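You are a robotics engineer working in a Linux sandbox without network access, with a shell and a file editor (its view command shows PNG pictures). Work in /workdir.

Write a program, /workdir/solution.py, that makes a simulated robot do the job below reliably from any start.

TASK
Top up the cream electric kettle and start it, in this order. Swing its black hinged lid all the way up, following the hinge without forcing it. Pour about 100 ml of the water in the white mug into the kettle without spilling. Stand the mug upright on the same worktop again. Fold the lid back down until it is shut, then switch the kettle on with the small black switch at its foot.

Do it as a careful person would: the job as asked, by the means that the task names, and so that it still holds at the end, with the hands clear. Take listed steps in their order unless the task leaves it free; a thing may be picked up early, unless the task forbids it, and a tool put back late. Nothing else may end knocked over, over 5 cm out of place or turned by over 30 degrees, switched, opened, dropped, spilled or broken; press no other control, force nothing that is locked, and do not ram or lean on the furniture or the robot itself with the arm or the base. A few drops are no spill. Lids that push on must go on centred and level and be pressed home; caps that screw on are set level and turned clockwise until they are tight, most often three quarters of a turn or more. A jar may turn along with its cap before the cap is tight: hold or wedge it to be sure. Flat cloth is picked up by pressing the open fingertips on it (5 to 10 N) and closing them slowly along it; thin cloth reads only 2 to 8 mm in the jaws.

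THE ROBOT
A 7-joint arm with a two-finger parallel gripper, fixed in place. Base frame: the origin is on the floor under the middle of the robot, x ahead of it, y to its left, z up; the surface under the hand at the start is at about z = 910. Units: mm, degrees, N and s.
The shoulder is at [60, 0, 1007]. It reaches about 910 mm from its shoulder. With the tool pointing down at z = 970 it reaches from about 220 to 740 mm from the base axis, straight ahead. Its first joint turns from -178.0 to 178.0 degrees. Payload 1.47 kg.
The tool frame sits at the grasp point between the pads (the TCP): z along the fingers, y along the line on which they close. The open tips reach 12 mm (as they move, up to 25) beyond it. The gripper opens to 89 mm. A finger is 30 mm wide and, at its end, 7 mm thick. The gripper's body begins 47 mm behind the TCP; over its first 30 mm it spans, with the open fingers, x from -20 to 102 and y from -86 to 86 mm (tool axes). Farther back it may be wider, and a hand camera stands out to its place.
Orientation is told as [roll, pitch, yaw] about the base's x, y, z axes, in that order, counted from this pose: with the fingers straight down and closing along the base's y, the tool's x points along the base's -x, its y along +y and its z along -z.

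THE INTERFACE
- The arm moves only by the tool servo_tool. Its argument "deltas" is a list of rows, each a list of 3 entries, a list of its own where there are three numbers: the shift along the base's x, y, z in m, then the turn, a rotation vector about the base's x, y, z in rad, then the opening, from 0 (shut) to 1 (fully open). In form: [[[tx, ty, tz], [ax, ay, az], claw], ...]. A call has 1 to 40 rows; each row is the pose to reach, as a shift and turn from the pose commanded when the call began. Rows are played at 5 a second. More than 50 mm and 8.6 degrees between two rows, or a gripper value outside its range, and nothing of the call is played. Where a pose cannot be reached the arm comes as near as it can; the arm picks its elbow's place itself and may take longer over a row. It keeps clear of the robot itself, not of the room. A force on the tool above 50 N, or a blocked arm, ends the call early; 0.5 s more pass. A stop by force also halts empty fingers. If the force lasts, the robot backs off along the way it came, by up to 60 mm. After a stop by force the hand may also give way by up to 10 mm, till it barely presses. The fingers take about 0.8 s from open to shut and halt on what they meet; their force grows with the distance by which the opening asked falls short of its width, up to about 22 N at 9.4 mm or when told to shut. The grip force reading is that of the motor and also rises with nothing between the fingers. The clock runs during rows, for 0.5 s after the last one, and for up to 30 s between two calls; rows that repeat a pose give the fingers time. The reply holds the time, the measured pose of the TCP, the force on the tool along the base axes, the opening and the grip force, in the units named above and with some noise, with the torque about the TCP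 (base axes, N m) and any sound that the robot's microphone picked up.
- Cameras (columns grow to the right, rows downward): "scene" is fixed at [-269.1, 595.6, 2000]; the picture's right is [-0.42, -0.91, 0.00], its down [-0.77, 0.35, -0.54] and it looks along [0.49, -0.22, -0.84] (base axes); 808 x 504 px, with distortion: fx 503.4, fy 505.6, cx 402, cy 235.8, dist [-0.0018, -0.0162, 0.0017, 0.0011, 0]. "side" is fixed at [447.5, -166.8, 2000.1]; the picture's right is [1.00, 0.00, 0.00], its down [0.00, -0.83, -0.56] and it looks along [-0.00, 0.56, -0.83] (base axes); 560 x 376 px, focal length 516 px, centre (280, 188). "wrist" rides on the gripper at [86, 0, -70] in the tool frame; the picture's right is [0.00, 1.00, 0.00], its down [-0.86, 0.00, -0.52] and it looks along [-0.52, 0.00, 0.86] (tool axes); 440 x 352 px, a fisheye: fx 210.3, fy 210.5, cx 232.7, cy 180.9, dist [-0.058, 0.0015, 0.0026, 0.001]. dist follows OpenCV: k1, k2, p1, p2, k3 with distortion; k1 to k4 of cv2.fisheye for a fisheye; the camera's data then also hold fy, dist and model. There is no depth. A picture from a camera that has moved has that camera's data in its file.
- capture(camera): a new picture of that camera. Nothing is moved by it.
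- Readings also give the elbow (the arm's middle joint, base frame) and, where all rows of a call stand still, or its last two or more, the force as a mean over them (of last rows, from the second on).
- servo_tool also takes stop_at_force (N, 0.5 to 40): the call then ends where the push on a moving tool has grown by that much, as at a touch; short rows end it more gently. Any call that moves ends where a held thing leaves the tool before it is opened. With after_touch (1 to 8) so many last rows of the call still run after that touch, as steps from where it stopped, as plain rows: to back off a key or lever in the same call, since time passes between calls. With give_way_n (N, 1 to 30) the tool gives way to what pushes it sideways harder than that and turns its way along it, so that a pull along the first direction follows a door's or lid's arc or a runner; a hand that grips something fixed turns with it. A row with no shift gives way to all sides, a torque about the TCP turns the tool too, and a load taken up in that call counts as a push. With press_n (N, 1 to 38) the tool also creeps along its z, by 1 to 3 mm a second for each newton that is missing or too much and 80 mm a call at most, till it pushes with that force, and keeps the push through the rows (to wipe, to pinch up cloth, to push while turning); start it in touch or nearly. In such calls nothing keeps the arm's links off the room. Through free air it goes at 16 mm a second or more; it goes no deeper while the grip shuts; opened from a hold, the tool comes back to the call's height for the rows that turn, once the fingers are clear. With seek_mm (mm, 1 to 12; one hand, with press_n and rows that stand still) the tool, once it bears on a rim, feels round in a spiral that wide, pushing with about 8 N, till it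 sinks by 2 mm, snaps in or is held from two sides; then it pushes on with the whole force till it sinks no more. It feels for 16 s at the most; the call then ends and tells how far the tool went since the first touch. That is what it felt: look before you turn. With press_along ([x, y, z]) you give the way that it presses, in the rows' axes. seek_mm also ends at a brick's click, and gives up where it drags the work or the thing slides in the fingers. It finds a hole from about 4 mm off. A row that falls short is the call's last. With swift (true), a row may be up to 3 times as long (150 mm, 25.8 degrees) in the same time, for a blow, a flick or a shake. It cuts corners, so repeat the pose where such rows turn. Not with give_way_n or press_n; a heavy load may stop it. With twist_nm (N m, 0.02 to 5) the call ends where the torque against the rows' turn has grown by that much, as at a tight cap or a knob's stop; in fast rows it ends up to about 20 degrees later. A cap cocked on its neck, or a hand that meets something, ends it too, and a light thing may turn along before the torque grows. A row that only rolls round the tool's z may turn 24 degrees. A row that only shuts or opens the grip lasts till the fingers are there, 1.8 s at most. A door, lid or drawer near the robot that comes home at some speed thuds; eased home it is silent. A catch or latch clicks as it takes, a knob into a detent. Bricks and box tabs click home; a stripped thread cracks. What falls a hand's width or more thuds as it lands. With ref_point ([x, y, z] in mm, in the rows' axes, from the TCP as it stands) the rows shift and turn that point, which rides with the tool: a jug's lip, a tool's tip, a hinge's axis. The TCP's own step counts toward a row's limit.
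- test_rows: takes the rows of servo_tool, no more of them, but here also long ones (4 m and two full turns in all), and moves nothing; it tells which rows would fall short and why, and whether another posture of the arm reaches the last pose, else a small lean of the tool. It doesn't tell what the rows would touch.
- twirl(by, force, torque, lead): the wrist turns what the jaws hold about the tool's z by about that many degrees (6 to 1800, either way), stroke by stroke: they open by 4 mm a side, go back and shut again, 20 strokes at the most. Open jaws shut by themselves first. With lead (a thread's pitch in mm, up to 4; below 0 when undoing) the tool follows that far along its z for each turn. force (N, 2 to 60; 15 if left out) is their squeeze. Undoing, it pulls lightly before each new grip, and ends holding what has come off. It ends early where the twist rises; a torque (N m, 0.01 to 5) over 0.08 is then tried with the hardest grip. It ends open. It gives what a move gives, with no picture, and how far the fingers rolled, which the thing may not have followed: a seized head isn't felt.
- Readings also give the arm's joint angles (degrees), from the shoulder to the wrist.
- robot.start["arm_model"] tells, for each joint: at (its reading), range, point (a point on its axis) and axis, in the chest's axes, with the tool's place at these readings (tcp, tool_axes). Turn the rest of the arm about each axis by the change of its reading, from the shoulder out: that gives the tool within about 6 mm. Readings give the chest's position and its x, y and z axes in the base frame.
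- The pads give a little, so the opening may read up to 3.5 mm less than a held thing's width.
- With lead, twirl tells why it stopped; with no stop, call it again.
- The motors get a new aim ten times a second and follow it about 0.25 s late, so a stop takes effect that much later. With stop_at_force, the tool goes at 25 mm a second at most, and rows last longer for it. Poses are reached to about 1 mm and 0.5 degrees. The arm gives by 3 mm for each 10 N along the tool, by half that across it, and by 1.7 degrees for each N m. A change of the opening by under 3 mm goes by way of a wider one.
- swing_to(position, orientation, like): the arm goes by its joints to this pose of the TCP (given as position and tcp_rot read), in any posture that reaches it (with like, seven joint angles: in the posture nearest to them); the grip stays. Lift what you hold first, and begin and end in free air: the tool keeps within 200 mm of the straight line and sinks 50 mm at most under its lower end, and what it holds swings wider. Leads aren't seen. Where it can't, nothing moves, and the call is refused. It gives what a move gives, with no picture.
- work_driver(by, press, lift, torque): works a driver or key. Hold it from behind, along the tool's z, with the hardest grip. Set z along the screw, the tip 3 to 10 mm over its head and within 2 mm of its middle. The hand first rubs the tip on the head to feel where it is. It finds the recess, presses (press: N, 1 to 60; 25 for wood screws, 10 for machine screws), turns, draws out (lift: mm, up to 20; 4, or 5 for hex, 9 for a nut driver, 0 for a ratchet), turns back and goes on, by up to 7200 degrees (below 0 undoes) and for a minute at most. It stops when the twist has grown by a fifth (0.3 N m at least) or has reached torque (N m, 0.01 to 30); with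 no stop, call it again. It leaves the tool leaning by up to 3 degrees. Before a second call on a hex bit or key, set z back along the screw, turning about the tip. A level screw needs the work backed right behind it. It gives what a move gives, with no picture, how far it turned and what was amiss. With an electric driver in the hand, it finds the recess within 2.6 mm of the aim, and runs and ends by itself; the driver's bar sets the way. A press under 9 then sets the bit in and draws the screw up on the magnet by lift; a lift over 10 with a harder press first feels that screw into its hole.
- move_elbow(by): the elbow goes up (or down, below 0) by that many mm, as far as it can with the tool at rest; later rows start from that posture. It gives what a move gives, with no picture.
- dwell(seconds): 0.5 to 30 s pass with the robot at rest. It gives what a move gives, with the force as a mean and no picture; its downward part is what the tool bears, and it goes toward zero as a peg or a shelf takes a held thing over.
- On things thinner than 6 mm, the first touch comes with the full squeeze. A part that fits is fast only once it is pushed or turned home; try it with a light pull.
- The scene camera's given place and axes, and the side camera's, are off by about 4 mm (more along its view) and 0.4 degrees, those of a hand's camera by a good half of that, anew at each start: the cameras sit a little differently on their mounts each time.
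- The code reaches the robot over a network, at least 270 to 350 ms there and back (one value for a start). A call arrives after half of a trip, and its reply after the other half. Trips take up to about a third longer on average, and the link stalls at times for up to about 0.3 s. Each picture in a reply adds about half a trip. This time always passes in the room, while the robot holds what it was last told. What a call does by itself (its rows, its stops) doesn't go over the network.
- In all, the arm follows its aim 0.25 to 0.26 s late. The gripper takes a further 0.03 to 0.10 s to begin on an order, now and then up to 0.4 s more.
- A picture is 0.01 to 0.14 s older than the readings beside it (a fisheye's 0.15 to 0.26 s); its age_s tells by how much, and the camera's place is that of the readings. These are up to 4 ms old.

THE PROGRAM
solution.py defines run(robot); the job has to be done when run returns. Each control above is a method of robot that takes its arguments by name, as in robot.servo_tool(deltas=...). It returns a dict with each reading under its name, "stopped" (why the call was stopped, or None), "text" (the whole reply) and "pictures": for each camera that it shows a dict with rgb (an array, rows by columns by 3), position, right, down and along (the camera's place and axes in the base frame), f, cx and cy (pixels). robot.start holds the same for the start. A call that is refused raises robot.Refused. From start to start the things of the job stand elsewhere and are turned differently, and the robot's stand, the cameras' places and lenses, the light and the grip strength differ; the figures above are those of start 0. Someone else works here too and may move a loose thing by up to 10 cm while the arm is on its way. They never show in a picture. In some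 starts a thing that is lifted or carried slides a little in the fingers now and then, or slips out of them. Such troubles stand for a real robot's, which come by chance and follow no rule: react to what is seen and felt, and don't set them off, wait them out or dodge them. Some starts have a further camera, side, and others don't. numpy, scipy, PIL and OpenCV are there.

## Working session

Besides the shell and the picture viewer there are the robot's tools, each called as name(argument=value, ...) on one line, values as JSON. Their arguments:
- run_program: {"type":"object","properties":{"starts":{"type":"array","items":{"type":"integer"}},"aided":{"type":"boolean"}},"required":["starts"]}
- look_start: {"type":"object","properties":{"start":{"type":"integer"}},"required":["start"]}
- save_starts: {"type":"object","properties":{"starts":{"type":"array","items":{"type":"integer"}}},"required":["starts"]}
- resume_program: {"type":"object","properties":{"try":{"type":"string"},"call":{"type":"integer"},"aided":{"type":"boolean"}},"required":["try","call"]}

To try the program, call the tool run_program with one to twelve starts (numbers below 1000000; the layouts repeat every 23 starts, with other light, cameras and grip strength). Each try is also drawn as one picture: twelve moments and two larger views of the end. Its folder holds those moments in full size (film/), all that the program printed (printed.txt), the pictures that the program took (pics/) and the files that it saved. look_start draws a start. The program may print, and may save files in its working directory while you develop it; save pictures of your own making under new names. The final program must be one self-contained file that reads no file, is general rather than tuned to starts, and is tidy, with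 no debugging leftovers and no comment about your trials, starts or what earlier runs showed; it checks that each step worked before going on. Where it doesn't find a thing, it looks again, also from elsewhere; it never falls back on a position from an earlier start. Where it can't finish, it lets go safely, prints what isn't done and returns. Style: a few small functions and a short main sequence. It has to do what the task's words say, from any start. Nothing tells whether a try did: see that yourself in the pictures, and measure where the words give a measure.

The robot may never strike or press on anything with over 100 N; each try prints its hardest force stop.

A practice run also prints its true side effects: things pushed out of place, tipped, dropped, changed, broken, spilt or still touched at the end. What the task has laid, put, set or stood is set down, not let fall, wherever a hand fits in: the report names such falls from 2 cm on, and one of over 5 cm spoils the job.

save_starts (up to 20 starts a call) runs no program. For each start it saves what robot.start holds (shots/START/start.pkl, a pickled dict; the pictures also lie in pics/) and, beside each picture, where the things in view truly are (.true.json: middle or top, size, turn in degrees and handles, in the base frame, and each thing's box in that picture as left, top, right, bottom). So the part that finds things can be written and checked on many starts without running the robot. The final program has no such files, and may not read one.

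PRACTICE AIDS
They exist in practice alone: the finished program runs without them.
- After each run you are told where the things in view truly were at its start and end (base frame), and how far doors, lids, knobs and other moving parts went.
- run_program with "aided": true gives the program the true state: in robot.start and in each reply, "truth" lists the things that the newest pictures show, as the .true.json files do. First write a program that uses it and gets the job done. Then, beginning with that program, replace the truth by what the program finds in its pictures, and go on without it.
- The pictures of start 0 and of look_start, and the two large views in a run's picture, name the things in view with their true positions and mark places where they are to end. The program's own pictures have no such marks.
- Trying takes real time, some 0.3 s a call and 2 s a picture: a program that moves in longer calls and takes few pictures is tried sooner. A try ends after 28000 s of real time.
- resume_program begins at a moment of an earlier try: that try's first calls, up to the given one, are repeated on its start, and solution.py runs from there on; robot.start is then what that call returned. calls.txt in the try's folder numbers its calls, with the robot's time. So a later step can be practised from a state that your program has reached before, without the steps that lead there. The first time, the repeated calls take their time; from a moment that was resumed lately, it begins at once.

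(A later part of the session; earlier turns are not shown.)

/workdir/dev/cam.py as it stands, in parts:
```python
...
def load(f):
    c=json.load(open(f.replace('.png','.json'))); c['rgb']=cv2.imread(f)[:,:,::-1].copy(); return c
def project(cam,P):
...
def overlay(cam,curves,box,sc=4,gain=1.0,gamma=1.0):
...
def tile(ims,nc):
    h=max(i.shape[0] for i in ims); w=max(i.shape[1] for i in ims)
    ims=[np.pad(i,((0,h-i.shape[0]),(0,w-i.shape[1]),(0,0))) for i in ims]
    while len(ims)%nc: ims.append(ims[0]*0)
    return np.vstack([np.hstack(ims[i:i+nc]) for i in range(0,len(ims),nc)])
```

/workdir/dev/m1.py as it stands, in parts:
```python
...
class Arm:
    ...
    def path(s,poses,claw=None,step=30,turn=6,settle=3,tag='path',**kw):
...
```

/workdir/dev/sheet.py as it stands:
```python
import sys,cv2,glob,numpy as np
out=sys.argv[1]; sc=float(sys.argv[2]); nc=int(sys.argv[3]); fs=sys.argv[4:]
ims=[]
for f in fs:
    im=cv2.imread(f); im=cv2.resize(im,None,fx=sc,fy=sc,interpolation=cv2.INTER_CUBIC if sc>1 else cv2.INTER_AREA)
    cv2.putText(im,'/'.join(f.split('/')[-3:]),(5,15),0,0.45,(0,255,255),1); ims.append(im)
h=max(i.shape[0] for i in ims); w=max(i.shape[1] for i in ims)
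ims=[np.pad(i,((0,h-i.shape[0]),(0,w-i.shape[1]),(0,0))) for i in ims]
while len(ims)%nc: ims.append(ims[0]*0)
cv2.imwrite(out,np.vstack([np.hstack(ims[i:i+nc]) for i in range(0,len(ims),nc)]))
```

```bash
cd /workdir; cut -c1-260 runs/008_start0/printed.txt
```

```text
start t 0.0 [221.0, 232.1, 1331.0] [0.0, 0.0, 0.0] q [  54  -13    1   64    0  128 -125] F [-0.3, 0.0, 0.1] None T [0.0, 0.06, 0.0] w 88.8 0.0 
roll t 3.0 [220.9, 231.1, 1330.5] [0.0, -0.2, -124.8] q [ 35 -13  14  64   4 129  -5] F [-0.3, 0.0, -0.3] [0.1, -0.2, 0.16] T [0.02, 0.01, -0.04] w 88.8 0.0 
elbow t 4.1 [220.9, 231.1, 1330.5] [0.0, -0.2, -124.8] q [ 35 -13  14  64   4 129  -5] F [0.0, -0.5, 0.0] None T [-0.01, -0.03, 0.01] w 88.8 0.1 
    | out of reach, approached as far as the arm can: row 1
hub t 7.0 [346.1, 316.9, 1280.5] [-0.3, 40.2, -135.3] q [ 33 -33  10 112   8  61  -3] F [-0.9, -0.5, -1.1] [0.1, 0.36, 0.12] T [-0.03, -0.02, 0.01] w 88.8 0.1 
elbow t 8.1 [346.1, 317.0, 1280.4] [-0.3, 40.1, -135.3] q [ 33 -33  10 112   8  61  -3] F [0.4, 0.2, 0.2] None T [-0.02, 0.01, -0.01] w 88.8 0.0 
    | out of reach, approached as far as the arm can: row 1
mug {'name': 'white mug', 'centre': [354.0, 286.0, 957.0], 'size': [116.0, 78.0, 95.0], 'yaw': 65.0, 'tilt': 0, 'foot_top_z': [910.0, 1005.0], 'handles': [[377.0, 335.0, 965.0]]}
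pre t 11.5 [479.7, 450.6, 1206.2] [0.6, 58.2, -124.6] q [ 42  -7   5 114  25  16 -28] F [0.0, -0.7, 0.2] [0.48, 0.26, -0.2] T [-0.02, 0.01, 0.0] w 44.0 0.0 
path t 14.5 [514.3, 499.3, 1168.6] [-0.4, 58.0, -125.5] q [ 43   6   6 106  25  12 -28] F [-0.4, -0.3, -0.1] [0.01, -0.03, -0.11] T [0.0, -0.01, -0.02] w 44.0 0.1 
path t 16.7 [518.4, 505.6, 1163.3] [-0.4, 58.0, -125.0] q [ 43   7   6 104  26  12 -30] F [0.5, 0.2, -0.1] [0.22, 0.04, -0.06] T [0.0, -0.03, -0.01] w 44.0 0.1 
grip t 18.6 [518.4, 505.6, 1163.3] [-0.4, 58.0, -125.0] q [ 43   7   6 104  26  12 -30] F [0.4, 0.0, -0.2] [-0.13, -0.25, 0.0] T [-0.01, 0.06, 0.03] w 26.0 0.0 
grip t 20.5 [518.8, 505.2, 1163.4] [-0.3, 58.1, -125.0] q [ 43   7   6 104  26  12 -30] F [2.5, -0.9, 0.8] [1.3, -0.42, -0.11] T [0.0, 0.0, 0.05] w 23.6 11.0 
arc20.75 t 24.5 [531.4, 493.1, 1185.7] [-37.7, 55.3, -157.1] q [ 35   7  11  99  57  22 -43] F [-1.5, -0.7, -3.6] [-0.37, -1.11, -2.36] T [0.03, 0.12, 0.06] w 23.6 10.8 
arc41.5 t 28.0 [550.5, 474.0, 1203.0] [-65.5, 44.4, -178.3] q [ 28   8  10  97  80  34 -48] F [1.4, 0.4, -2.6] [0.92, -0.01, -3.46] T [0.06, -0.04, 0.08] w 23.6 10.9 
arc62.25 t 31.4 [570.8, 454.1, 1207.8] [-82.4, 28.5, 171.2] q [ 22  10  10  97  96  45 -46] F [1.0, -0.5, -4.2] [0.47, -0.72, -3.2] T [-0.05, -0.07, 0.03] w 23.6 10.7 
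arc83.0 t 34.9 [590.8, 433.4, 1202.6] [-94.9, 11.3, 167.2] q [ 18  13   9 100 110  56 -42] F [0.6, 0.9, -4.0] [1.54, 0.98, -3.67] T [-0.15, 0.02, -0.07] w 23.6 10.9 
{'name': 'kettle lid', 'centre': [569.0, 464.0, 1182.0], 'handles': [[583.0, 448.0, 1202.0]], 'moves': 'turns', 'axis': [0.71, 0.71, 0.0], 'pivot': [575.0, 457.0, 1125.0], 'now': 81.7, 'shut_open': [0.0, 82.0]}
grip t 37.3 [590.3, 433.4, 1202.9] [-94.9, 11.3, 167.2] q [ 18  13   9 100 110  56 -42] F [0.3, -0.1, -0.7] [0.08, 0.08, -0.42] T [-0.01, 0.0, 0.02] w 44.0 0.0 
path t 40.2 [572.6, 345.5, 1194.5] [-94.9, 11.3, 167.2] q [ 11   4   5 112 108  67 -42] F [0.1, 0.2, 0.6] [0.16, -0.46, 0.1] T [0.01, -0.01, -0.02] w 44.0 0.0 
hub t 45.1 [346.7, 317.3, 1212.3] [0.0, 30.0, -135.4] q [  8 -35  26 115  22  67 -14] F [0.1, 0.3, 0.6] [-0.45, -0.02, 0.08] T [0.01, 0.02, -0.02] w 89.1 0.0 
elbow t 46.5 [346.8, 317.3, 1212.1] [0.0, 29.9, -135.4] q [ 18 -32  20 115  15  66  -8] F [0.1, -0.1, 0.2] None T [0.0, -0.01, -0.01] w 89.1 0.1 
    | out of reach, approached as far as the arm can: row 1
look t 48.9 [316.8, 242.7, 1099.4] [0.0, 15.0, -136.4] q [ 19 -39  17 132  14  71 -13] F [-0.5, -0.9, -0.1] [-0.11, -0.31, -0.33] T [0.01, 0.02, 0.01] w 89.1 0.0 
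mug {'name': 'white mug', 'centre': [354.0, 286.0, 957.0], 'size': [116.0, 78.0, 95.0], 'yaw': 65.0, 'tilt': 0, 'foot_top_z': [910.0, 1005.0], 'handles': [[377.0, 335.0, 965.0]]}
over t 51.5 [348.4, 272.0, 1078.8] [-0.1, 0.0, -137.0] q [ 16 -18  23 115   7  81  -6] F [0.1, 0.4, -1.1] [0.11, -0.19, 0.0] T [-0.01, -0.03, 0.02] w 89.1 0.2 
path t 53.3 [345.4, 266.6, 1022.6] [-0.2, -0.1, -136.5] q [ 17 -18  23 125   8  72  -7] F [-0.8, -0.8, 0.2] [0.16, 0.29, -0.2] T [0.02, -0.01, -0.01] w 89.1 0.0 
path t 55.8 [346.9, 270.6, 987.0] [0.3, 0.1, -136.6] q [ 17 -17  24 129   7  66  -6] F [-1.1, 0.3, 0.3] [-0.05, 0.21, -0.19] T [0.01, -0.01, 0.01] w 89.1 0.1 
grip t 57.9 [346.9, 270.6, 987.1] [0.3, 0.2, -136.6] q [ 17 -17  24 129   7  66  -6] F [-0.1, 0.6, -0.4] [-0.01, 0.23, -0.15] T [-0.07, 0.01, 0.03] w 78.5 21.9 
path t 60.1 [346.6, 268.8, 1001.4] [0.0, -0.1, -136.8] q [ 17 -17  24 128   7  69  -6] F [-1.4, 0.6, -4.0] [-0.09, 0.12, -3.88] T [-0.01, 0.0, 0.02] w 78.5 22.2 
dwell t 63.9 [346.6, 268.8, 1001.4] [0.0, -0.1, -136.8] q [ 17 -17  24 128   7  69  -6] F [-0.5, 0.1, -4.2] [0.02, -0.11, -4.3] T [-0.04, 0.04, 0.0] w 78.5 21.5 
carry t 68.7 [354.4, 396.4, 1000.2] [-0.3, 0.0, -176.5] q [ 19   4  36 108  -2  69  52] F [0.1, 1.4, -4.0] [0.05, 0.01, -4.3] T [-0.01, 0.0, -0.01] w 78.5 22.1 
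lower t 72.4 [354.9, 395.0, 987.6] [-0.2, 0.0, -176.9] q [ 19   4  35 109  -3  67  52] F [0.3, 0.7, -2.6] None T [-0.07, -0.01, -0.01] w 78.5 22.1 stopped in row 14: the force on the tool changed by as much as was asked; the commanded pose now lies on the row'
    | stopped in row 14: the force on the tool changed by as much as was asked; the commanded pose now lies on the row's line, as far along as the tool got
dwell t 74.2 [354.1, 395.3, 987.7] [-0.2, 0.1, -177.0] q [ 19   4  36 109  -3  67  52] F [0.8, -0.5, -2.8] [0.31, -0.17, -3.23] T [-0.07, -0.01, 0.02] w 78.5 21.5 
grip t 76.1 [354.0, 395.3, 987.7] [-0.2, 0.1, -177.0] q [ 19   4  36 109  -3  67  52] F [-0.1, -0.1, 0.3] [0.23, 0.26, -0.28] T [-0.01, 0.01, 0.02] w 88.9 0.1 
path t 78.9 [354.8, 395.4, 1086.5] [-0.2, 0.1, -177.0] q [19  4 35 94 -2 83 52] F [-0.2, -0.7, 1.0] [-0.02, -0.17, -0.2] T [-0.01, 0.04, 0.0] w 88.9 0.1 
look t 82.2 [330.7, 362.0, 1101.3] [0.3, 14.8, -126.6] q [ 23 -19  26 117  10  66  -8] F [-0.4, -0.3, 0.3] [0.0, 0.14, 0.14] T [0.03, -0.01, 0.02] w 88.9 0.1 
mug {'name': 'white mug', 'centre': [369.0, 403.0, 957.0], 'size': [116.0, 78.0, 95.0], 'yaw': 25.0, 'tilt': 0, 'foot_top_z': [910.0, 1005.0], 'handles': [[418.0, 426.0, 965.0]]}
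side t 88.8 [283.7, 389.9, 1027.5] [-0.4, -53.6, 5.1] q [ 35 -21  41 138 -50  51 -79] F [0.3, 0.3, 0.7] [-0.02, -0.1, -0.46] T [0.04, 0.0, 0.03] w 88.9 0.0 
path t 92.8 [344.5, 394.8, 978.2] [-0.1, -54.3, 5.2] q [ 26 -10  42 137 -67  45 -68] F [-1.4, 0.8, -0.3] [-0.09, 0.26, -0.08] T [0.0, 0.02, 0.0] w 88.9 0.1 
grip t 95.4 [344.3, 394.9, 978.2] [-0.2, -54.3, 5.3] q [ 26 -10  42 137 -67  45 -68] F [-0.4, 1.0, 0.0] [-0.22, -0.04, 0.13] T [-0.06, -0.02, -0.03] w 78.6 22.3 
path t 97.8 [347.2, 395.3, 994.8] [0.2, -54.0, 4.9] q [ 27 -12  40 136 -64  44 -72] F [-0.3, 0.3, -3.3] [-0.23, 0.15, -4.21] T [-0.01, 0.05, -0.01] w 78.6 21.5 
dwell t 103.7 [347.1, 395.3, 994.8] [0.2, -54.0, 4.9] q [ 27 -12  40 136 -64  44 -72] F [0.5, -0.6, -4.7] [-0.03, -0.05, -4.35] T [-0.01, 0.04, 0.0] w 78.6 22.1 
carry t 113.0 [454.5, 525.9, 1227.4] [35.2, -33.9, -45.1] q [ 39  22  38  66 -57  78 -70] F [0.3, 1.0, -3.8] [-0.09, -0.04, -4.28] T [-0.06, 0.02, -0.02] w 78.6 22.2 
carry t 116.3 [508.4, 549.6, 1203.3] [46.1, -20.7, -50.3] q [ 29  24  41  72 -56  58 -59] F [0.4, -0.2, -3.8] [0.06, 0.07, -4.3] T [-0.05, 0.05, 0.01] w 78.6 21.6 
dwell t 132.2 [508.4, 549.6, 1203.4] [46.1, -20.7, -50.3] q [ 29  24  41  72 -56  58 -59] F [-0.3, 0.2, -4.2] [-0.01, -0.01, -4.34] T [-0.07, 0.04, 0.02] w 78.6 21.7 
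pour54 t 137.2 [514.2, 555.2, 1193.7] [49.5, -16.0, -51.4] q [ 26  23  41  76 -56  51 -54] F [0.7, 0.8, -4.0] [-0.39, 0.01, -4.18] T [-0.06, 0.07, 0.02] w 78.6 22.2 
dwell t 139.6 [514.2, 555.2, 1193.8] [49.5, -16.0, -51.4] q [ 26  23  41  76 -56  51 -54] F [0.9, 0.7, -4.7] [-0.01, -0.07, -4.55] T [-0.09, 0.06, 0.0] w 78.6 21.3 
dwell t 150.6 [514.2, 555.2, 1193.8] [49.5, -16.0, -51.4] q [ 26  23  41  76 -56  51 -54] F [-0.4, -0.8, -4.3] [-0.03, -0.08, -4.31] T [-0.09, 0.02, 0.0] w 78.6 22.1 
POURED 54 3.0600000000000254
pour57 t 153.3 [516.1, 553.3, 1191.4] [51.2, -13.3, -51.8] q [ 24  22  41  79 -55  46 -52] F [-1.3, 1.0, -4.6] [-0.19, -0.08, -4.49] T [-0.1, 0.03, 0.0] w 78.6 22.2 
dwell t 155.7 [516.2, 553.3, 1191.3] [51.2, -13.3, -51.8] q [ 24  22  41  79 -55  46 -52] F [-0.4, 0.1, -3.5] [0.21, -0.13, -4.34] T [-0.07, 0.05, 0.01] w 78.6 21.4 
dwell t 166.5 [516.1, 553.3, 1191.3] [51.2, -13.3, -51.8] q [ 24  22  41  79 -55  46 -52] F [-0.3, 0.7, -3.8] [0.04, 0.01, -4.22] T [-0.07, 0.06, 0.01] w 78.6 21.7 
POURED 57 12.24000000000001
pour60 t 169.2 [518.7, 553.7, 1191.7] [53.3, -10.9, -52.0] q [ 22  21  41  81 -55  42 -50] F [-1.2, -0.1, -4.0] [0.05, 0.1, -4.24] T [-0.09, 0.08, 0.0] w 78.6 21.8 
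dwell t 171.5 [518.7, 553.7, 1191.7] [53.3, -10.9, -52.0] q [ 22  21  41  81 -55  42 -50] F [-0.6, 0.3, -4.3] [0.11, -0.23, -4.01] T [-0.09, 0.08, 0.02] w 78.6 21.4 
dwell t 182.3 [518.7, 553.7, 1191.7] [53.3, -10.9, -52.0] q [ 22  21  41  81 -55  42 -50] F [-0.1, -0.8, -4.8] [-0.07, -0.02, -4.04] T [-0.11, 0.06, -0.03] w 78.6 21.8 
POURED 60 30.59999999999998
pour63 t 184.8 [518.3, 553.1, 1188.3] [54.8, -8.4, -52.3] q [ 21  20  41  84 -55  38 -47] F [-0.2, 0.1, -3.9] [0.03, 0.2, -4.23] T [-0.07, 0.07, -0.02] w 78.6 21.6 
dwell t 187.2 [518.3, 553.1, 1188.3] [54.8, -8.4, -52.3] q [ 21  20  41  84 -55  38 -47] F [0.1, 0.7, -4.8] [0.07, -0.1, -4.01] T [-0.09, 0.04, 0.0] w 78.6 21.7 
dwell t 198.2 [518.3, 553.1, 1188.3] [54.8, -8.4, -52.3] q [ 21  20  41  84 -55  38 -47] F [1.1, -0.5, -4.0] [0.01, 0.06, -3.84] T [-0.09, 0.04, -0.01] w 78.6 21.4 
POURED 63 51.0
pour66 t 200.7 [518.6, 551.0, 1188.5] [56.3, -6.1, -52.8] q [ 20  19  40  86 -55  34 -44] F [0.1, 0.0, -3.0] [-0.21, 0.14, -3.63] T [-0.1, 0.07, -0.01] w 78.6 21.7 
dwell t 203.1 [518.6, 550.9, 1188.5] [56.3, -6.1, -52.8] q [ 20  19  40  86 -55  34 -44] F [0.0, 0.0, -3.2] [0.01, 0.03, -3.61] T [-0.14, 0.05, 0.04] w 78.6 21.5 
dwell t 214.0 [518.6, 550.9, 1188.5] [56.3, -6.1, -52.8] q [ 20  19  40  86 -55  34 -44] F [0.3, -0.2, -3.0] [-0.03, 0.04, -3.77] T [-0.1, 0.04, 0.03] w 78.6 22.4 
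POURED 66 58.139999999999986
pour69 t 216.6 [519.1, 550.4, 1189.0] [58.1, -3.3, -52.6] q [ 18  18  40  88 -55  30 -41] F [-0.8, -0.3, -3.9] [0.12, 0.22, -3.85] T [-0.08, 0.03, -0.02] w 78.6 21.4 
dwell t 219.0 [519.1, 550.4, 1189.0] [58.1, -3.3, -52.6] q [ 18  18  40  88 -55  30 -41] F [-0.1, 0.1, -4.2] [-0.05, 0.18, -3.67] T [-0.09, 0.03, 0.01] w 78.6 21.4 
dwell t 229.9 [519.2, 550.3, 1189.0] [58.1, -3.3, -52.6] q [ 18  18  40  88 -55  30 -41] F [0.3, 0.6, -3.6] [-0.02, 0.1, -3.58] T [-0.11, 0.03, 0.0] w 78.6 21.7 
POURED 69 77.51999999999998
pour72 t 232.3 [520.1, 549.1, 1190.2] [59.4, -0.7, -53.0] q [ 18  17  39  89 -55  27 -38] F [0.6, 0.4, -3.0] [-0.15, -0.3, -3.65] T [-0.05, 0.03, 0.02] w 78.6 21.6 
dwell t 234.7 [520.2, 549.1, 1190.2] [59.4, -0.7, -53.0] q [ 18  17  39  89 -55  27 -38] F [-0.2, -0.6, -3.8] [0.08, -0.03, -3.31] T [-0.07, 0.04, 0.04] w 78.6 21.8 
dwell t 245.5 [520.2, 549.1, 1190.2] [59.4, -0.7, -53.0] q [ 18  17  39  89 -55  27 -38] F [0.0, 0.3, -3.2] [0.08, 0.01, -3.56] T [-0.1, 0.0, -0.01] w 78.6 22.0 
POURED 72 79.55999999999997
pour75 t 248.2 [520.3, 546.6, 1189.5] [61.0, 1.9, -52.6] q [ 16  16  39  92 -56  22 -36] F [-0.2, -0.6, -3.4] [0.05, -0.19, -3.49] T [-0.09, 0.02, 0.01] w 78.6 21.7 
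dwell t 250.7 [520.3, 546.6, 1189.4] [61.0, 1.9, -52.6] q [ 16  16  39  92 -56  22 -36] F [-0.2, -0.3, -3.1] [0.22, 0.0, -3.61] T [-0.11, 0.06, 0.0] w 78.6 21.7 
dwell t 261.5 [520.3, 546.6, 1189.4] [61.0, 1.9, -52.6] q [ 16  16  39  92 -56  22 -36] F [0.0, 0.2, -4.5] [-0.03, -0.04, -3.32] T [-0.13, 0.05, -0.01] w 78.6 21.5 
POURED 75 104.04
back t 270.4 [347.3, 397.4, 1083.5] [0.0, -53.9, 5.0] q [ 27 -20  39 130 -48  48 -90] F [-0.5, 0.5, -3.0] [0.09, 0.08, -3.34] T [-0.01, 0.03, 0.03] w 78.6 21.4 
back t 273.0 [344.9, 391.7, 1000.0] [0.3, -54.3, 5.0] q [ 23 -15  44 137 -61  42 -74] F [-0.3, 0.0, -2.8] [0.15, 0.27, -3.47] T [0.0, 0.03, 0.0] w 78.6 21.9 
dwell t 288.9 [344.9, 391.6, 1000.0] [0.3, -54.3, 5.0] q [ 23 -15  44 137 -61  42 -74] F [-0.7, 0.2, -3.2] [0.04, 0.01, -3.37] T [0.02, 0.06, -0.01] w 78.6 21.4 
POURED 98.93999999999997
lower t 294.2 [346.7, 392.6, 978.2] [0.2, -54.3, 5.2] q [ 22 -12  46 138 -66  43 -68] F [0.2, -0.1, -2.5] None T [-0.04, 0.02, 0.01] w 78.6 21.6 stopped in row 22: the force on the tool changed by as much as was asked; the commanded pose now lies on the row's 
    | stopped in row 22: the force on the tool changed by as much as was asked; the commanded pose now lies on the row's line, as far along as the tool got
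dwell t 296.1 [346.9, 392.7, 978.4] [0.3, -54.3, 5.0] q [ 22 -12  46 138 -66  43 -68] F [-1.1, 0.4, -2.0] [0.03, -0.08, -3.11] T [-0.02, 0.07, -0.02] w 78.6 21.5 
grip t 297.9 [346.9, 392.7, 978.3] [0.3, -54.3, 5.0] q [ 22 -12  46 138 -66  43 -68] F [-0.5, -0.2, 0.0] [0.13, 0.09, -0.52] T [0.0, -0.02, 0.03] w 88.7 0.0 
path t 301.2 [281.2, 386.4, 1024.8] [0.3, -54.3, 5.0] q [ 32 -24  44 140 -49  48 -79] F [-0.4, 0.0, 0.3] [-0.12, -0.01, -0.12] T [-0.01, -0.02, 0.02] w 88.7 0.0 
hub t 308.7 [348.2, 316.5, 1280.1] [-0.2, 40.1, -135.2] q [ 30 -33  11 112   9  61  -4] F [0.2, -0.4, -0.2] [-0.05, -0.16, 0.36] T [0.02, 0.02, 0.02] w 88.7 0.1 
elbow t 309.9 [348.2, 316.5, 1280.0] [-0.2, 40.1, -135.2] q [ 30 -33  11 112   9  61  -4] F [-0.6, -0.4, -0.7] None T [-0.02, 0.0, -0.01] w 88.7 0.0 
    | out of reach, approached as far as the arm can: row 1
pre t 314.8 [572.3, 356.5, 1198.6] [-94.0, 12.3, 167.5] q [ 43   5 -27 111 108  68 -42] F [-0.3, -0.4, 0.1] [0.09, 0.24, 0.22] T [0.02, 0.0, 0.0] w 44.8 0.0 
path t 317.8 [590.3, 424.1, 1202.9] [-94.5, 11.9, 167.2] q [ 46  13 -23 101 114  62 -41] F [-1.2, -0.2, -0.6] [0.1, -0.11, -0.13] T [0.0, -0.02, -0.03] w 44.8 0.1 
path t 320.1 [590.3, 434.5, 1201.7] [-94.5, 11.9, 167.2] q [ 46  14 -23 100 114  61 -41] F [0.6, -0.4, -0.7] [-0.2, 0.11, -0.14] T [0.04, 0.03, -0.01] w 44.8 0.1 
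grip t 322.2 [590.3, 434.5, 1201.8] [-94.4, 12.4, 167.2] q [ 46  14 -23 100 114  61 -41] F [-0.5, 0.1, 0.6] [0.01, 0.12, -0.09] T [0.0, -0.01, -0.02] w 26.7 0.1 
grip t 324.0 [590.1, 434.4, 1202.7] [-94.5, 12.4, 167.2] q [ 46  14 -23 100 114  61 -41] F [0.0, -0.2, 2.0] [-0.08, -0.28, 1.43] T [0.05, 0.03, 0.01] w 23.7 10.6 
arc61.25 t 328.0 [569.3, 454.8, 1207.4] [-81.4, 29.0, 171.3] q [ 51  10 -22  98  99  49 -45] F [1.8, -0.4, 0.4] [1.29, -0.32, -0.39] T [-0.09, -0.07, -0.06] w 23.7 10.5 
arc40.5 t 331.5 [547.4, 475.4, 1201.0] [-64.1, 45.0, -177.5] q [ 56   8 -20  97  82  37 -49] F [1.9, 0.5, -1.6] [3.41, 1.11, -2.31] T [-0.07, -0.04, -0.06] w 23.7 11.0 
arc19.75 t 334.9 [532.2, 492.0, 1188.1] [-37.0, 55.9, -156.3] q [ 62   7 -19  99  62  24 -46] F [1.3, -2.0, -3.4] [0.85, -2.32, -3.24] T [-0.05, 0.02, -0.07] w 23.7 11.1 
arc-1.0 t 338.4 [518.3, 505.9, 1164.0] [1.8, 57.8, -123.4] q [ 70   8 -22 104  32  13 -34] F [3.2, -2.8, -0.7] [3.21, -2.96, -1.01] T [-0.09, -0.05, -0.1] w 23.7 10.6 
    | heard: click
{'name': 'kettle lid', 'centre': [533.0, 499.0, 1125.0], 'handles': [[522.0, 510.0, 1149.0]], 'moves': 'turns', 'axis': [0.71, 0.7, 0.0], 'pivot': [574.0, 457.0, 1125.0], 'now': 0.4, 'shut_open': [0.0, 82.0]}
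grip t 341.9 [518.4, 505.9, 1163.9] [1.7, 57.8, -123.5] q [ 69   8 -22 104  32  13 -34] F [1.1, -0.6, -1.0] [0.19, -0.07, -0.26] T [-0.01, 0.0, -0.01] w 44.7 0.1 
path t 344.6 [473.2, 446.3, 1210.1] [1.9, 57.5, -123.3] q [ 69  -9 -21 115  12  17 -19] F [0.1, 0.3, 0.4] [-0.46, -0.05, -0.17] T [-0.03, -0.01, 0.01] w 44.7 0.0 
sw t 347.7 [481.6, 308.2, 1106.8] [0.0, 41.9, -104.8] q [ 75 -18 -43 121  25  43 -59] F [-0.1, 0.1, -0.3] [-0.16, -0.29, -0.28] T [0.01, -0.01, 0.01] w 0.0 18.2 
path t 351.8 [498.5, 385.7, 995.0] [0.0, 42.4, -105.1] q [ 81   5 -46 120  58  35 -82] F [0.2, 0.6, 0.4] [0.15, 0.05, -0.07] T [0.01, 0.0, -0.03] w 0.0 17.5 
press t 354.4 [501.7, 386.9, 982.6] [-0.2, 41.9, -105.2] q [ 80   8 -46 120  60  35 -84] F [-0.4, -0.2, -0.5] [0.28, 0.05, -0.18] T [0.01, -0.01, -0.06] w 0.0 16.8 
press t 356.5 [500.8, 385.1, 981.4] [-0.2, 41.9, -105.2] q [ 80   7 -46 120  60  35 -84] F [0.1, -0.4, 0.0] [-0.01, -0.11, -0.2] T [0.0, 0.01, 0.0] w 0.0 17.9 
press t 358.5 [500.2, 385.8, 980.0] [-0.2, 41.9, -105.2] q [ 80   7 -46 120  61  35 -84] F [0.9, -0.2, -0.1] [0.0, 0.18, -0.02] T [-0.01, 0.0, -0.04] w 0.0 18.3 
press t 360.6 [500.6, 386.6, 979.0] [0.5, 41.8, -104.8] q [ 80   8 -45 120  61  34 -85] F [-0.8, -0.7, -0.4] [0.09, 0.1, -0.07] T [-0.03, 0.0, -0.02] w 0.0 17.0 
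press t 362.7 [501.6, 386.2, 977.2] [-0.1, 42.4, -104.6] q [ 79   8 -45 120  63  35 -86] F [-0.1, 0.1, 0.4] [-0.35, 0.54, 1.42] T [0.0, 0.0, -0.01] w 0.0 16.3 
press t 364.8 [500.1, 385.6, 975.8] [-0.2, 41.9, -105.2] q [ 80   8 -45 120  62  35 -85] F [0.2, -1.1, 0.3] [0.26, -0.42, 0.64] T [-0.02, 0.01, 0.0] w 0.0 16.2 
press t 366.9 [501.0, 386.4, 974.1] [0.5, 41.8, -104.8] q [ 80   8 -45 120  62  34 -86] F [1.4, 0.8, -0.1] [0.13, -0.06, 0.05] T [-0.01, 0.0, 0.01] w 0.0 18.3 
    | heard: click
press t 368.9 [501.1, 386.3, 971.8] [-0.2, 41.9, -105.2] q [ 79   8 -45 120  63  35 -86] F [0.2, 0.5, 0.2] [-0.19, -0.1, 0.01] T [0.0, 0.02, 0.03] w 0.0 17.6 
press t 371.0 [501.0, 385.0, 971.1] [-0.1, 42.4, -105.2] q [ 79   8 -45 121  64  34 -87] F [0.1, -0.1, 0.2] [0.03, 0.05, 0.12] T [0.01, 0.01, 0.03] w 0.0 17.8 
press t 373.0 [501.3, 386.6, 969.5] [-0.2, 41.9, -104.7] q [ 79   9 -45 120  64  35 -87] F [0.5, 0.1, -0.8] [0.04, -0.29, 0.09] T [-0.05, 0.01, -0.01] w 0.0 17.9 
press t 375.1 [501.2, 386.7, 969.5] [0.5, 41.8, -104.8] q [ 79   9 -45 120  63  34 -87] F [0.1, -0.1, 0.1] [-0.06, 0.18, -0.01] T [0.02, -0.01, -0.01] w 0.0 17.3 
press t 377.1 [501.4, 386.0, 968.7] [-0.3, 42.3, -105.3] q [ 79   9 -44 120  64  35 -88] F [-1.3, 0.3, 6.2] [-1.46, -0.36, 4.62] T [0.01, 0.02, 0.02] w 0.0 15.4 
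press t 379.2 [501.4, 386.0, 968.6] [0.3, 42.3, -104.8] q [ 79   9 -44 120  64  34 -88] F [-1.4, -0.6, 8.2] [-1.87, 0.08, 8.39] T [0.06, 0.01, -0.01] w 0.0 16.2 
press t 381.3 [501.8, 385.9, 968.4] [-0.2, 42.3, -105.2] q [ 79   9 -44 120  64  35 -88] F [-1.2, -1.4, 13.5] [-2.02, -0.68, 13.93] T [0.06, 0.05, 0.05] w 0.0 15.7 
path t 383.6 [499.8, 384.8, 987.7] [-0.4, 41.5, -105.4] q [ 79   6 -45 120  58  35 -82] F [0.5, 0.0, -0.8] [-0.04, 0.11, -0.05] T [0.01, 0.02, -0.01] w 0.0 17.9 
path t 386.0 [480.8, 308.7, 1106.7] [0.1, 41.9, -104.8] q [ 76 -18 -44 122  24  43 -58] F [0.0, 0.3, 0.9] [-0.54, 0.04, -0.14] T [0.01, 0.0, -0.02] w 0.0 18.0 
{'kettle lid': {'name': 'kettle lid', 'centre': [534.0, 499.0, 1125.0], 'handles': [[522.0, 510.0, 1148.0]], 'moves': 'turns', 'axis': [0.71, 0.71, 0.0], 'pivot': [574.0, 458.0, 1125.0], 'now': -0.0, 'shut_open': [0.0, 82.0]}, 'white mug': {'name': 'white mug'
hub t 389.6 [348.2, 317.6, 1280.5] [0.2, 40.0, -134.8] q [ 52 -32  -2 112  -5  60   6] F [0.0, -0.5, 0.1] [-0.27, -0.16, 0.36] T [0.0, 0.0, 0.03] w 0.0 18.1 
```

View /workdir/runs/008_start0/film.png

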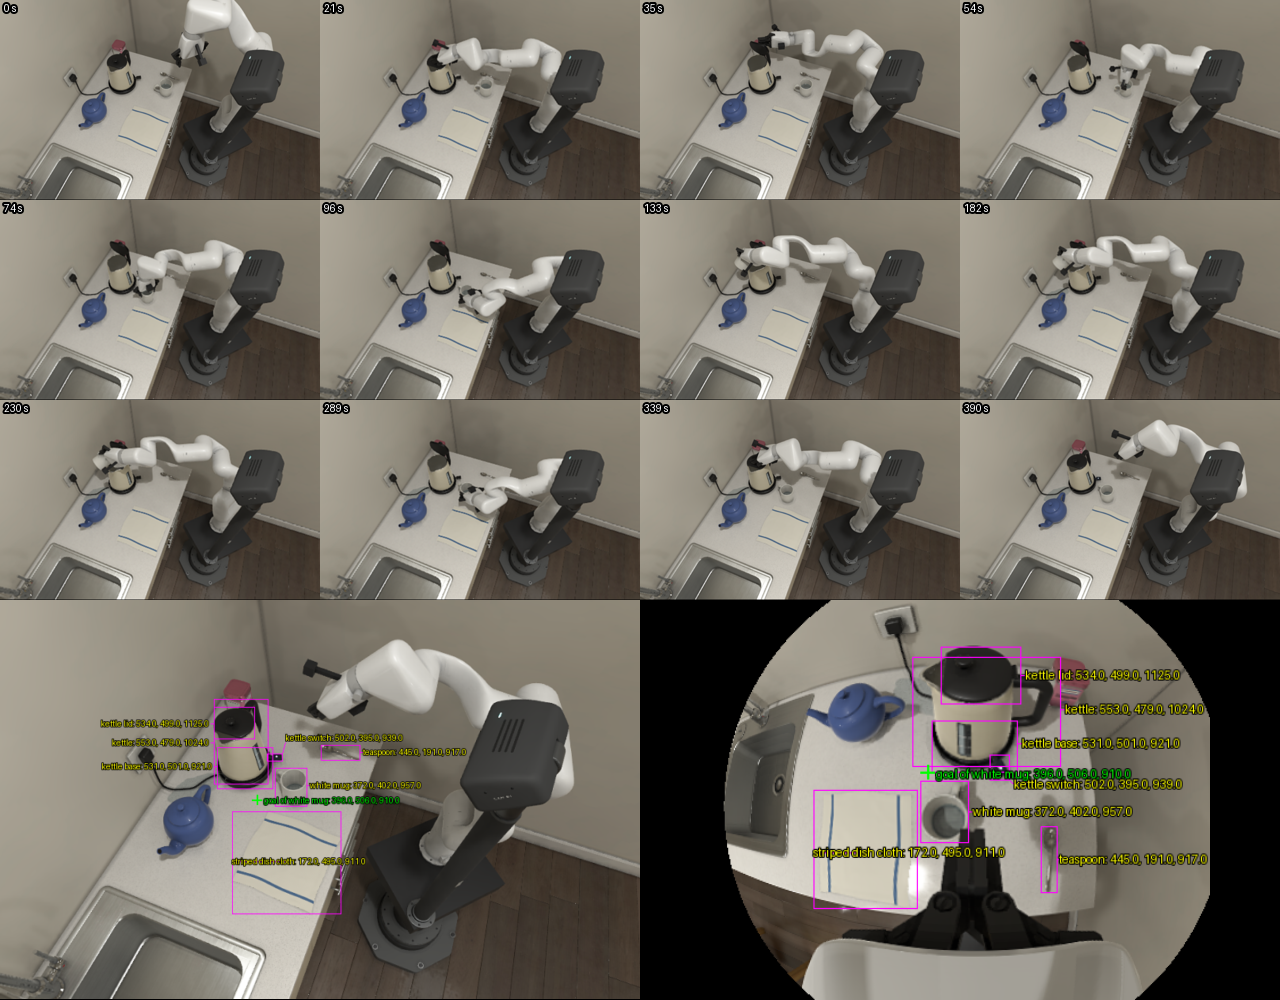

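```bash
cd /workdir; ls -la --time-style=full-iso runs/008_start0 runs/008_start0/pics | head -90 | cut -c30-; head -c 1500 runs/008_start0/calls.txt
```

```text
096 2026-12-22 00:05:59.057763834 +0000 .
096 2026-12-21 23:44:32.777719504 +0000 ..
637 1970-01-01 00:00:00.000000000 +0000 calls.txt
096 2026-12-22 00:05:59.021763833 +0000 film
061 1970-01-01 00:00:00.000000000 +0000 film.png
096 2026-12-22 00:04:56.171702560 +0000 pics
992 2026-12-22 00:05:01.961761867 +0000 printed.txt
849 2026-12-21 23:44:32.786132432 +0000 solution.py



96 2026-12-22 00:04:56.171702560 +0000 .
96 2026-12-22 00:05:59.057763834 +0000 ..
76 1970-01-01 00:00:00.000000000 +0000 000_scene.json
12 1970-01-01 00:00:00.000000000 +0000 000_scene.png
93 1970-01-01 00:00:00.000000000 +0000 000_side.json
54 1970-01-01 00:00:00.000000000 +0000 000_side.png
69 1970-01-01 00:00:00.000000000 +0000 000_wrist.json
48 1970-01-01 00:00:00.000000000 +0000 000_wrist.png
74 1970-01-01 00:00:00.000000000 +0000 006_wrist.json
96 1970-01-01 00:00:00.000000000 +0000 006_wrist.png
72 1970-01-01 00:00:00.000000000 +0000 008_wrist.json
01 1970-01-01 00:00:00.000000000 +0000 008_wrist.png
74 1970-01-01 00:00:00.000000000 +0000 015_wrist.json
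73 1970-01-01 00:00:00.000000000 +0000 015_wrist.png
76 1970-01-01 00:00:00.000000000 +0000 022_scene.json
83 1970-01-01 00:00:00.000000000 +0000 022_scene.png
71 1970-01-01 00:00:00.000000000 +0000 025_wrist.json
46 1970-01-01 00:00:00.000000000 +0000 025_wrist.png
72 1970-01-01 00:00:00.000000000 +0000 031_wrist.json
50 1970-01-01 00:00:00.000000000 +0000 031_wrist.png
74 1970-01-01 00:00:00.000000000 +0000 049_wrist.json
29 1970-01-01 00:00:00.000000000 +0000 049_wrist.png
70 1970-01-01 00:00:00.000000000 +0000 052_wrist.json
08 1970-01-01 00:00:00.000000000 +0000 052_wrist.png
69 1970-01-01 00:00:00.000000000 +0000 054_wrist.json
09 1970-01-01 00:00:00.000000000 +0000 054_wrist.png
66 1970-01-01 00:00:00.000000000 +0000 060_wrist.json
16 1970-01-01 00:00:00.000000000 +0000 060_wrist.png
71 1970-01-01 00:00:00.000000000 +0000 066_wrist.json
18 1970-01-01 00:00:00.000000000 +0000 066_wrist.png
76 1970-01-01 00:00:00.000000000 +0000 067_scene.json
18 1970-01-01 00:00:00.000000000 +0000 067_scene.png
93 1970-01-01 00:00:00.000000000 +0000 068_side.json
76 1970-01-01 00:00:00.000000000 +0000 068_side.png
92 1970-01-01 00:00:00.000000000 +0000 070_side.json
39 1970-01-01 00:00:00.000000000 +0000 070_side.png
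93 1970-01-01 00:00:00.000000000 +0000 075_side.json
38 1970-01-01 00:00:00.000000000 +0000 075_side.png
93 1970-01-01 00:00:00.000000000 +0000 080_side.json
86 1970-01-01 00:00:00.000000000 +0000 080_side.png
92 1970-01-01 00:00:00.000000000 +0000 085_side.json
68 1970-01-01 00:00:00.000000000 +0000 085_side.png
93 1970-01-01 00:00:00.000000000 +0000 090_side.json
34 1970-01-01 00:00:00.000000000 +0000 090_side.png
93 1970-01-01 00:00:00.000000000 +0000 095_side.json
60 1970-01-01 00:00:00.000000000 +0000 095_side.png
93 1970-01-01 00:00:00.000000000 +0000 100_side.json
87 1970-01-01 00:00:00.000000000 +0000 100_side.png
93 1970-01-01 00:00:00.000000000 +0000 105_side.json
67 1970-01-01 00:00:00.000000000 +0000 105_side.png
73 1970-01-01 00:00:00.000000000 +0000 120_wrist.json
53 1970-01-01 00:00:00.000000000 +0000 120_wrist.png
73 1970-01-01 00:00:00.000000000 +0000 122_wrist.json
22 1970-01-01 00:00:00.000000000 +0000 122_wrist.png
74 1970-01-01 00:00:00.000000000 +0000 127_wrist.json
31 1970-01-01 00:00:00.000000000 +0000 127_wrist.png
76 1970-01-01 00:00:00.000000000 +0000 133_scene.json
34 1970-01-01 00:00:00.000000000 +0000 133_scene.png
71 1970-01-01 00:00:00.000000000 +0000 136_wrist.json
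85 1970-01-01 00:00:00.000000000 +0000 136_wrist.png
70 1970-01-01 00:00:00.000000000 +0000 138_wrist.json
31 1970-01-01 00:00:00.000000000 +0000 138_wrist.png
73 1970-01-01 00:00:00.000000000 +0000 140_wrist.json
05 1970-01-01 00:00:00.000000000 +0000 140_wrist.png
71 1970-01-01 00:00:00.000000000 +0000 159_wrist.json
38 1970-01-01 00:00:00.000000000 +0000 159_wrist.png
1 3.0 s servo_tool
2 4.1 s move_elbow
3 7.0 s servo_tool
4 8.1 s move_elbow
5 8.5 s capture
6 11.5 s servo_tool
7 11.8 s capture
8 14.5 s servo_tool
9 16.7 s servo_tool
10 18.6 s servo_tool
11 20.5 s servo_tool
12 20.8 s capture
13 24.5 s servo_tool
14 28.0 s servo_tool
15 31.4 s servo_tool
16 34.9 s servo_tool
17 35.3 s capture
18 37.3 s servo_tool
19 40.2 s servo_tool
20 40.5 s capture
21 45.1 s servo_tool
22 46.5 s move_elbow
23 48.9 s servo_tool
24 49.2 s capture
25 51.5 s servo_tool
26 53.3 s servo_tool
27 55.8 s servo_tool
28 57.9 s servo_tool
29 60.1 s servo_tool
30 63.9 s dwell
31 68.7 s servo_tool
32 72.4 s servo_tool
33 74.2 s dwell
34 76.1 s servo_tool
35 78.9 s servo_tool
36 82.2 s servo_tool
37 82.6 s capture
38 88.8 s servo_tool
39 89.1 s capture
40 92.8 s servo_tool
41 93.1 s capture
42 95.4 s servo_tool
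43 97.8 s servo_tool
44 103.7 s dwell
45 104.0 s capture
46 113.0 s servo_tool
47 116.3 s servo_tool
48 132.2 s dwell
49 132.5 s capture
50 133.1 s capture
51 133.6 s capture
52 137.2 s servo_tool
53 137.6 s capture
54 139.6 s dwell
55 150.6 s dwell
56 153.3 s servo_tool
57 153.6 s capture
58 155.7 s dwell
59 166.5 s dwell
60 169.2 s servo_tool
61 169.5 s capture
62 171.5 s dwell
63 182.3 s dwell
64 184.8 s servo_tool
65 185.2 s capture
66 187.2 s dwell
67 198.2 s dwell
68 200.7 s servo_tool
69 201.1 s capture
70 203.1 s dwell
71 214.0 s dwell
72 216.6 s servo_tool
73 217.0 s capture
74 219.0 s dwell
75 229.9 s dwell
76 232.3 s servo_tool
77 232.7 s capture
78 
```

```bash
cd /workdir; cat > dev/o4.py <<'EOF'
import sys; sys.path.insert(0,'dev')
from cam import *
d='runs/008_start0/pics/'
ims=[]
for n in('068','075','085','095','105'):
    c=load(d+n+'_side.png'); u=project(c,[532,501,1150]).astype(int)
    ims.append(overlay(c,[],(u[0]-70,max(0,u[1]-60),u[0]+50,u[1]+60),4))
c=load(d+'066_wrist.png'); ims.append(c['rgb'][:,:,::-1])
cv2.imwrite('dev/v.png',tile(ims,3))
EOF
python dev/o4.py; python dev/sheet.py dev/v2.png 1 4 runs/008_start0/pics/{006,008,015,025,031,049,052,054,060,120,122,127,136,138,140,159}_wrist.png
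```

```text
(no output)
```

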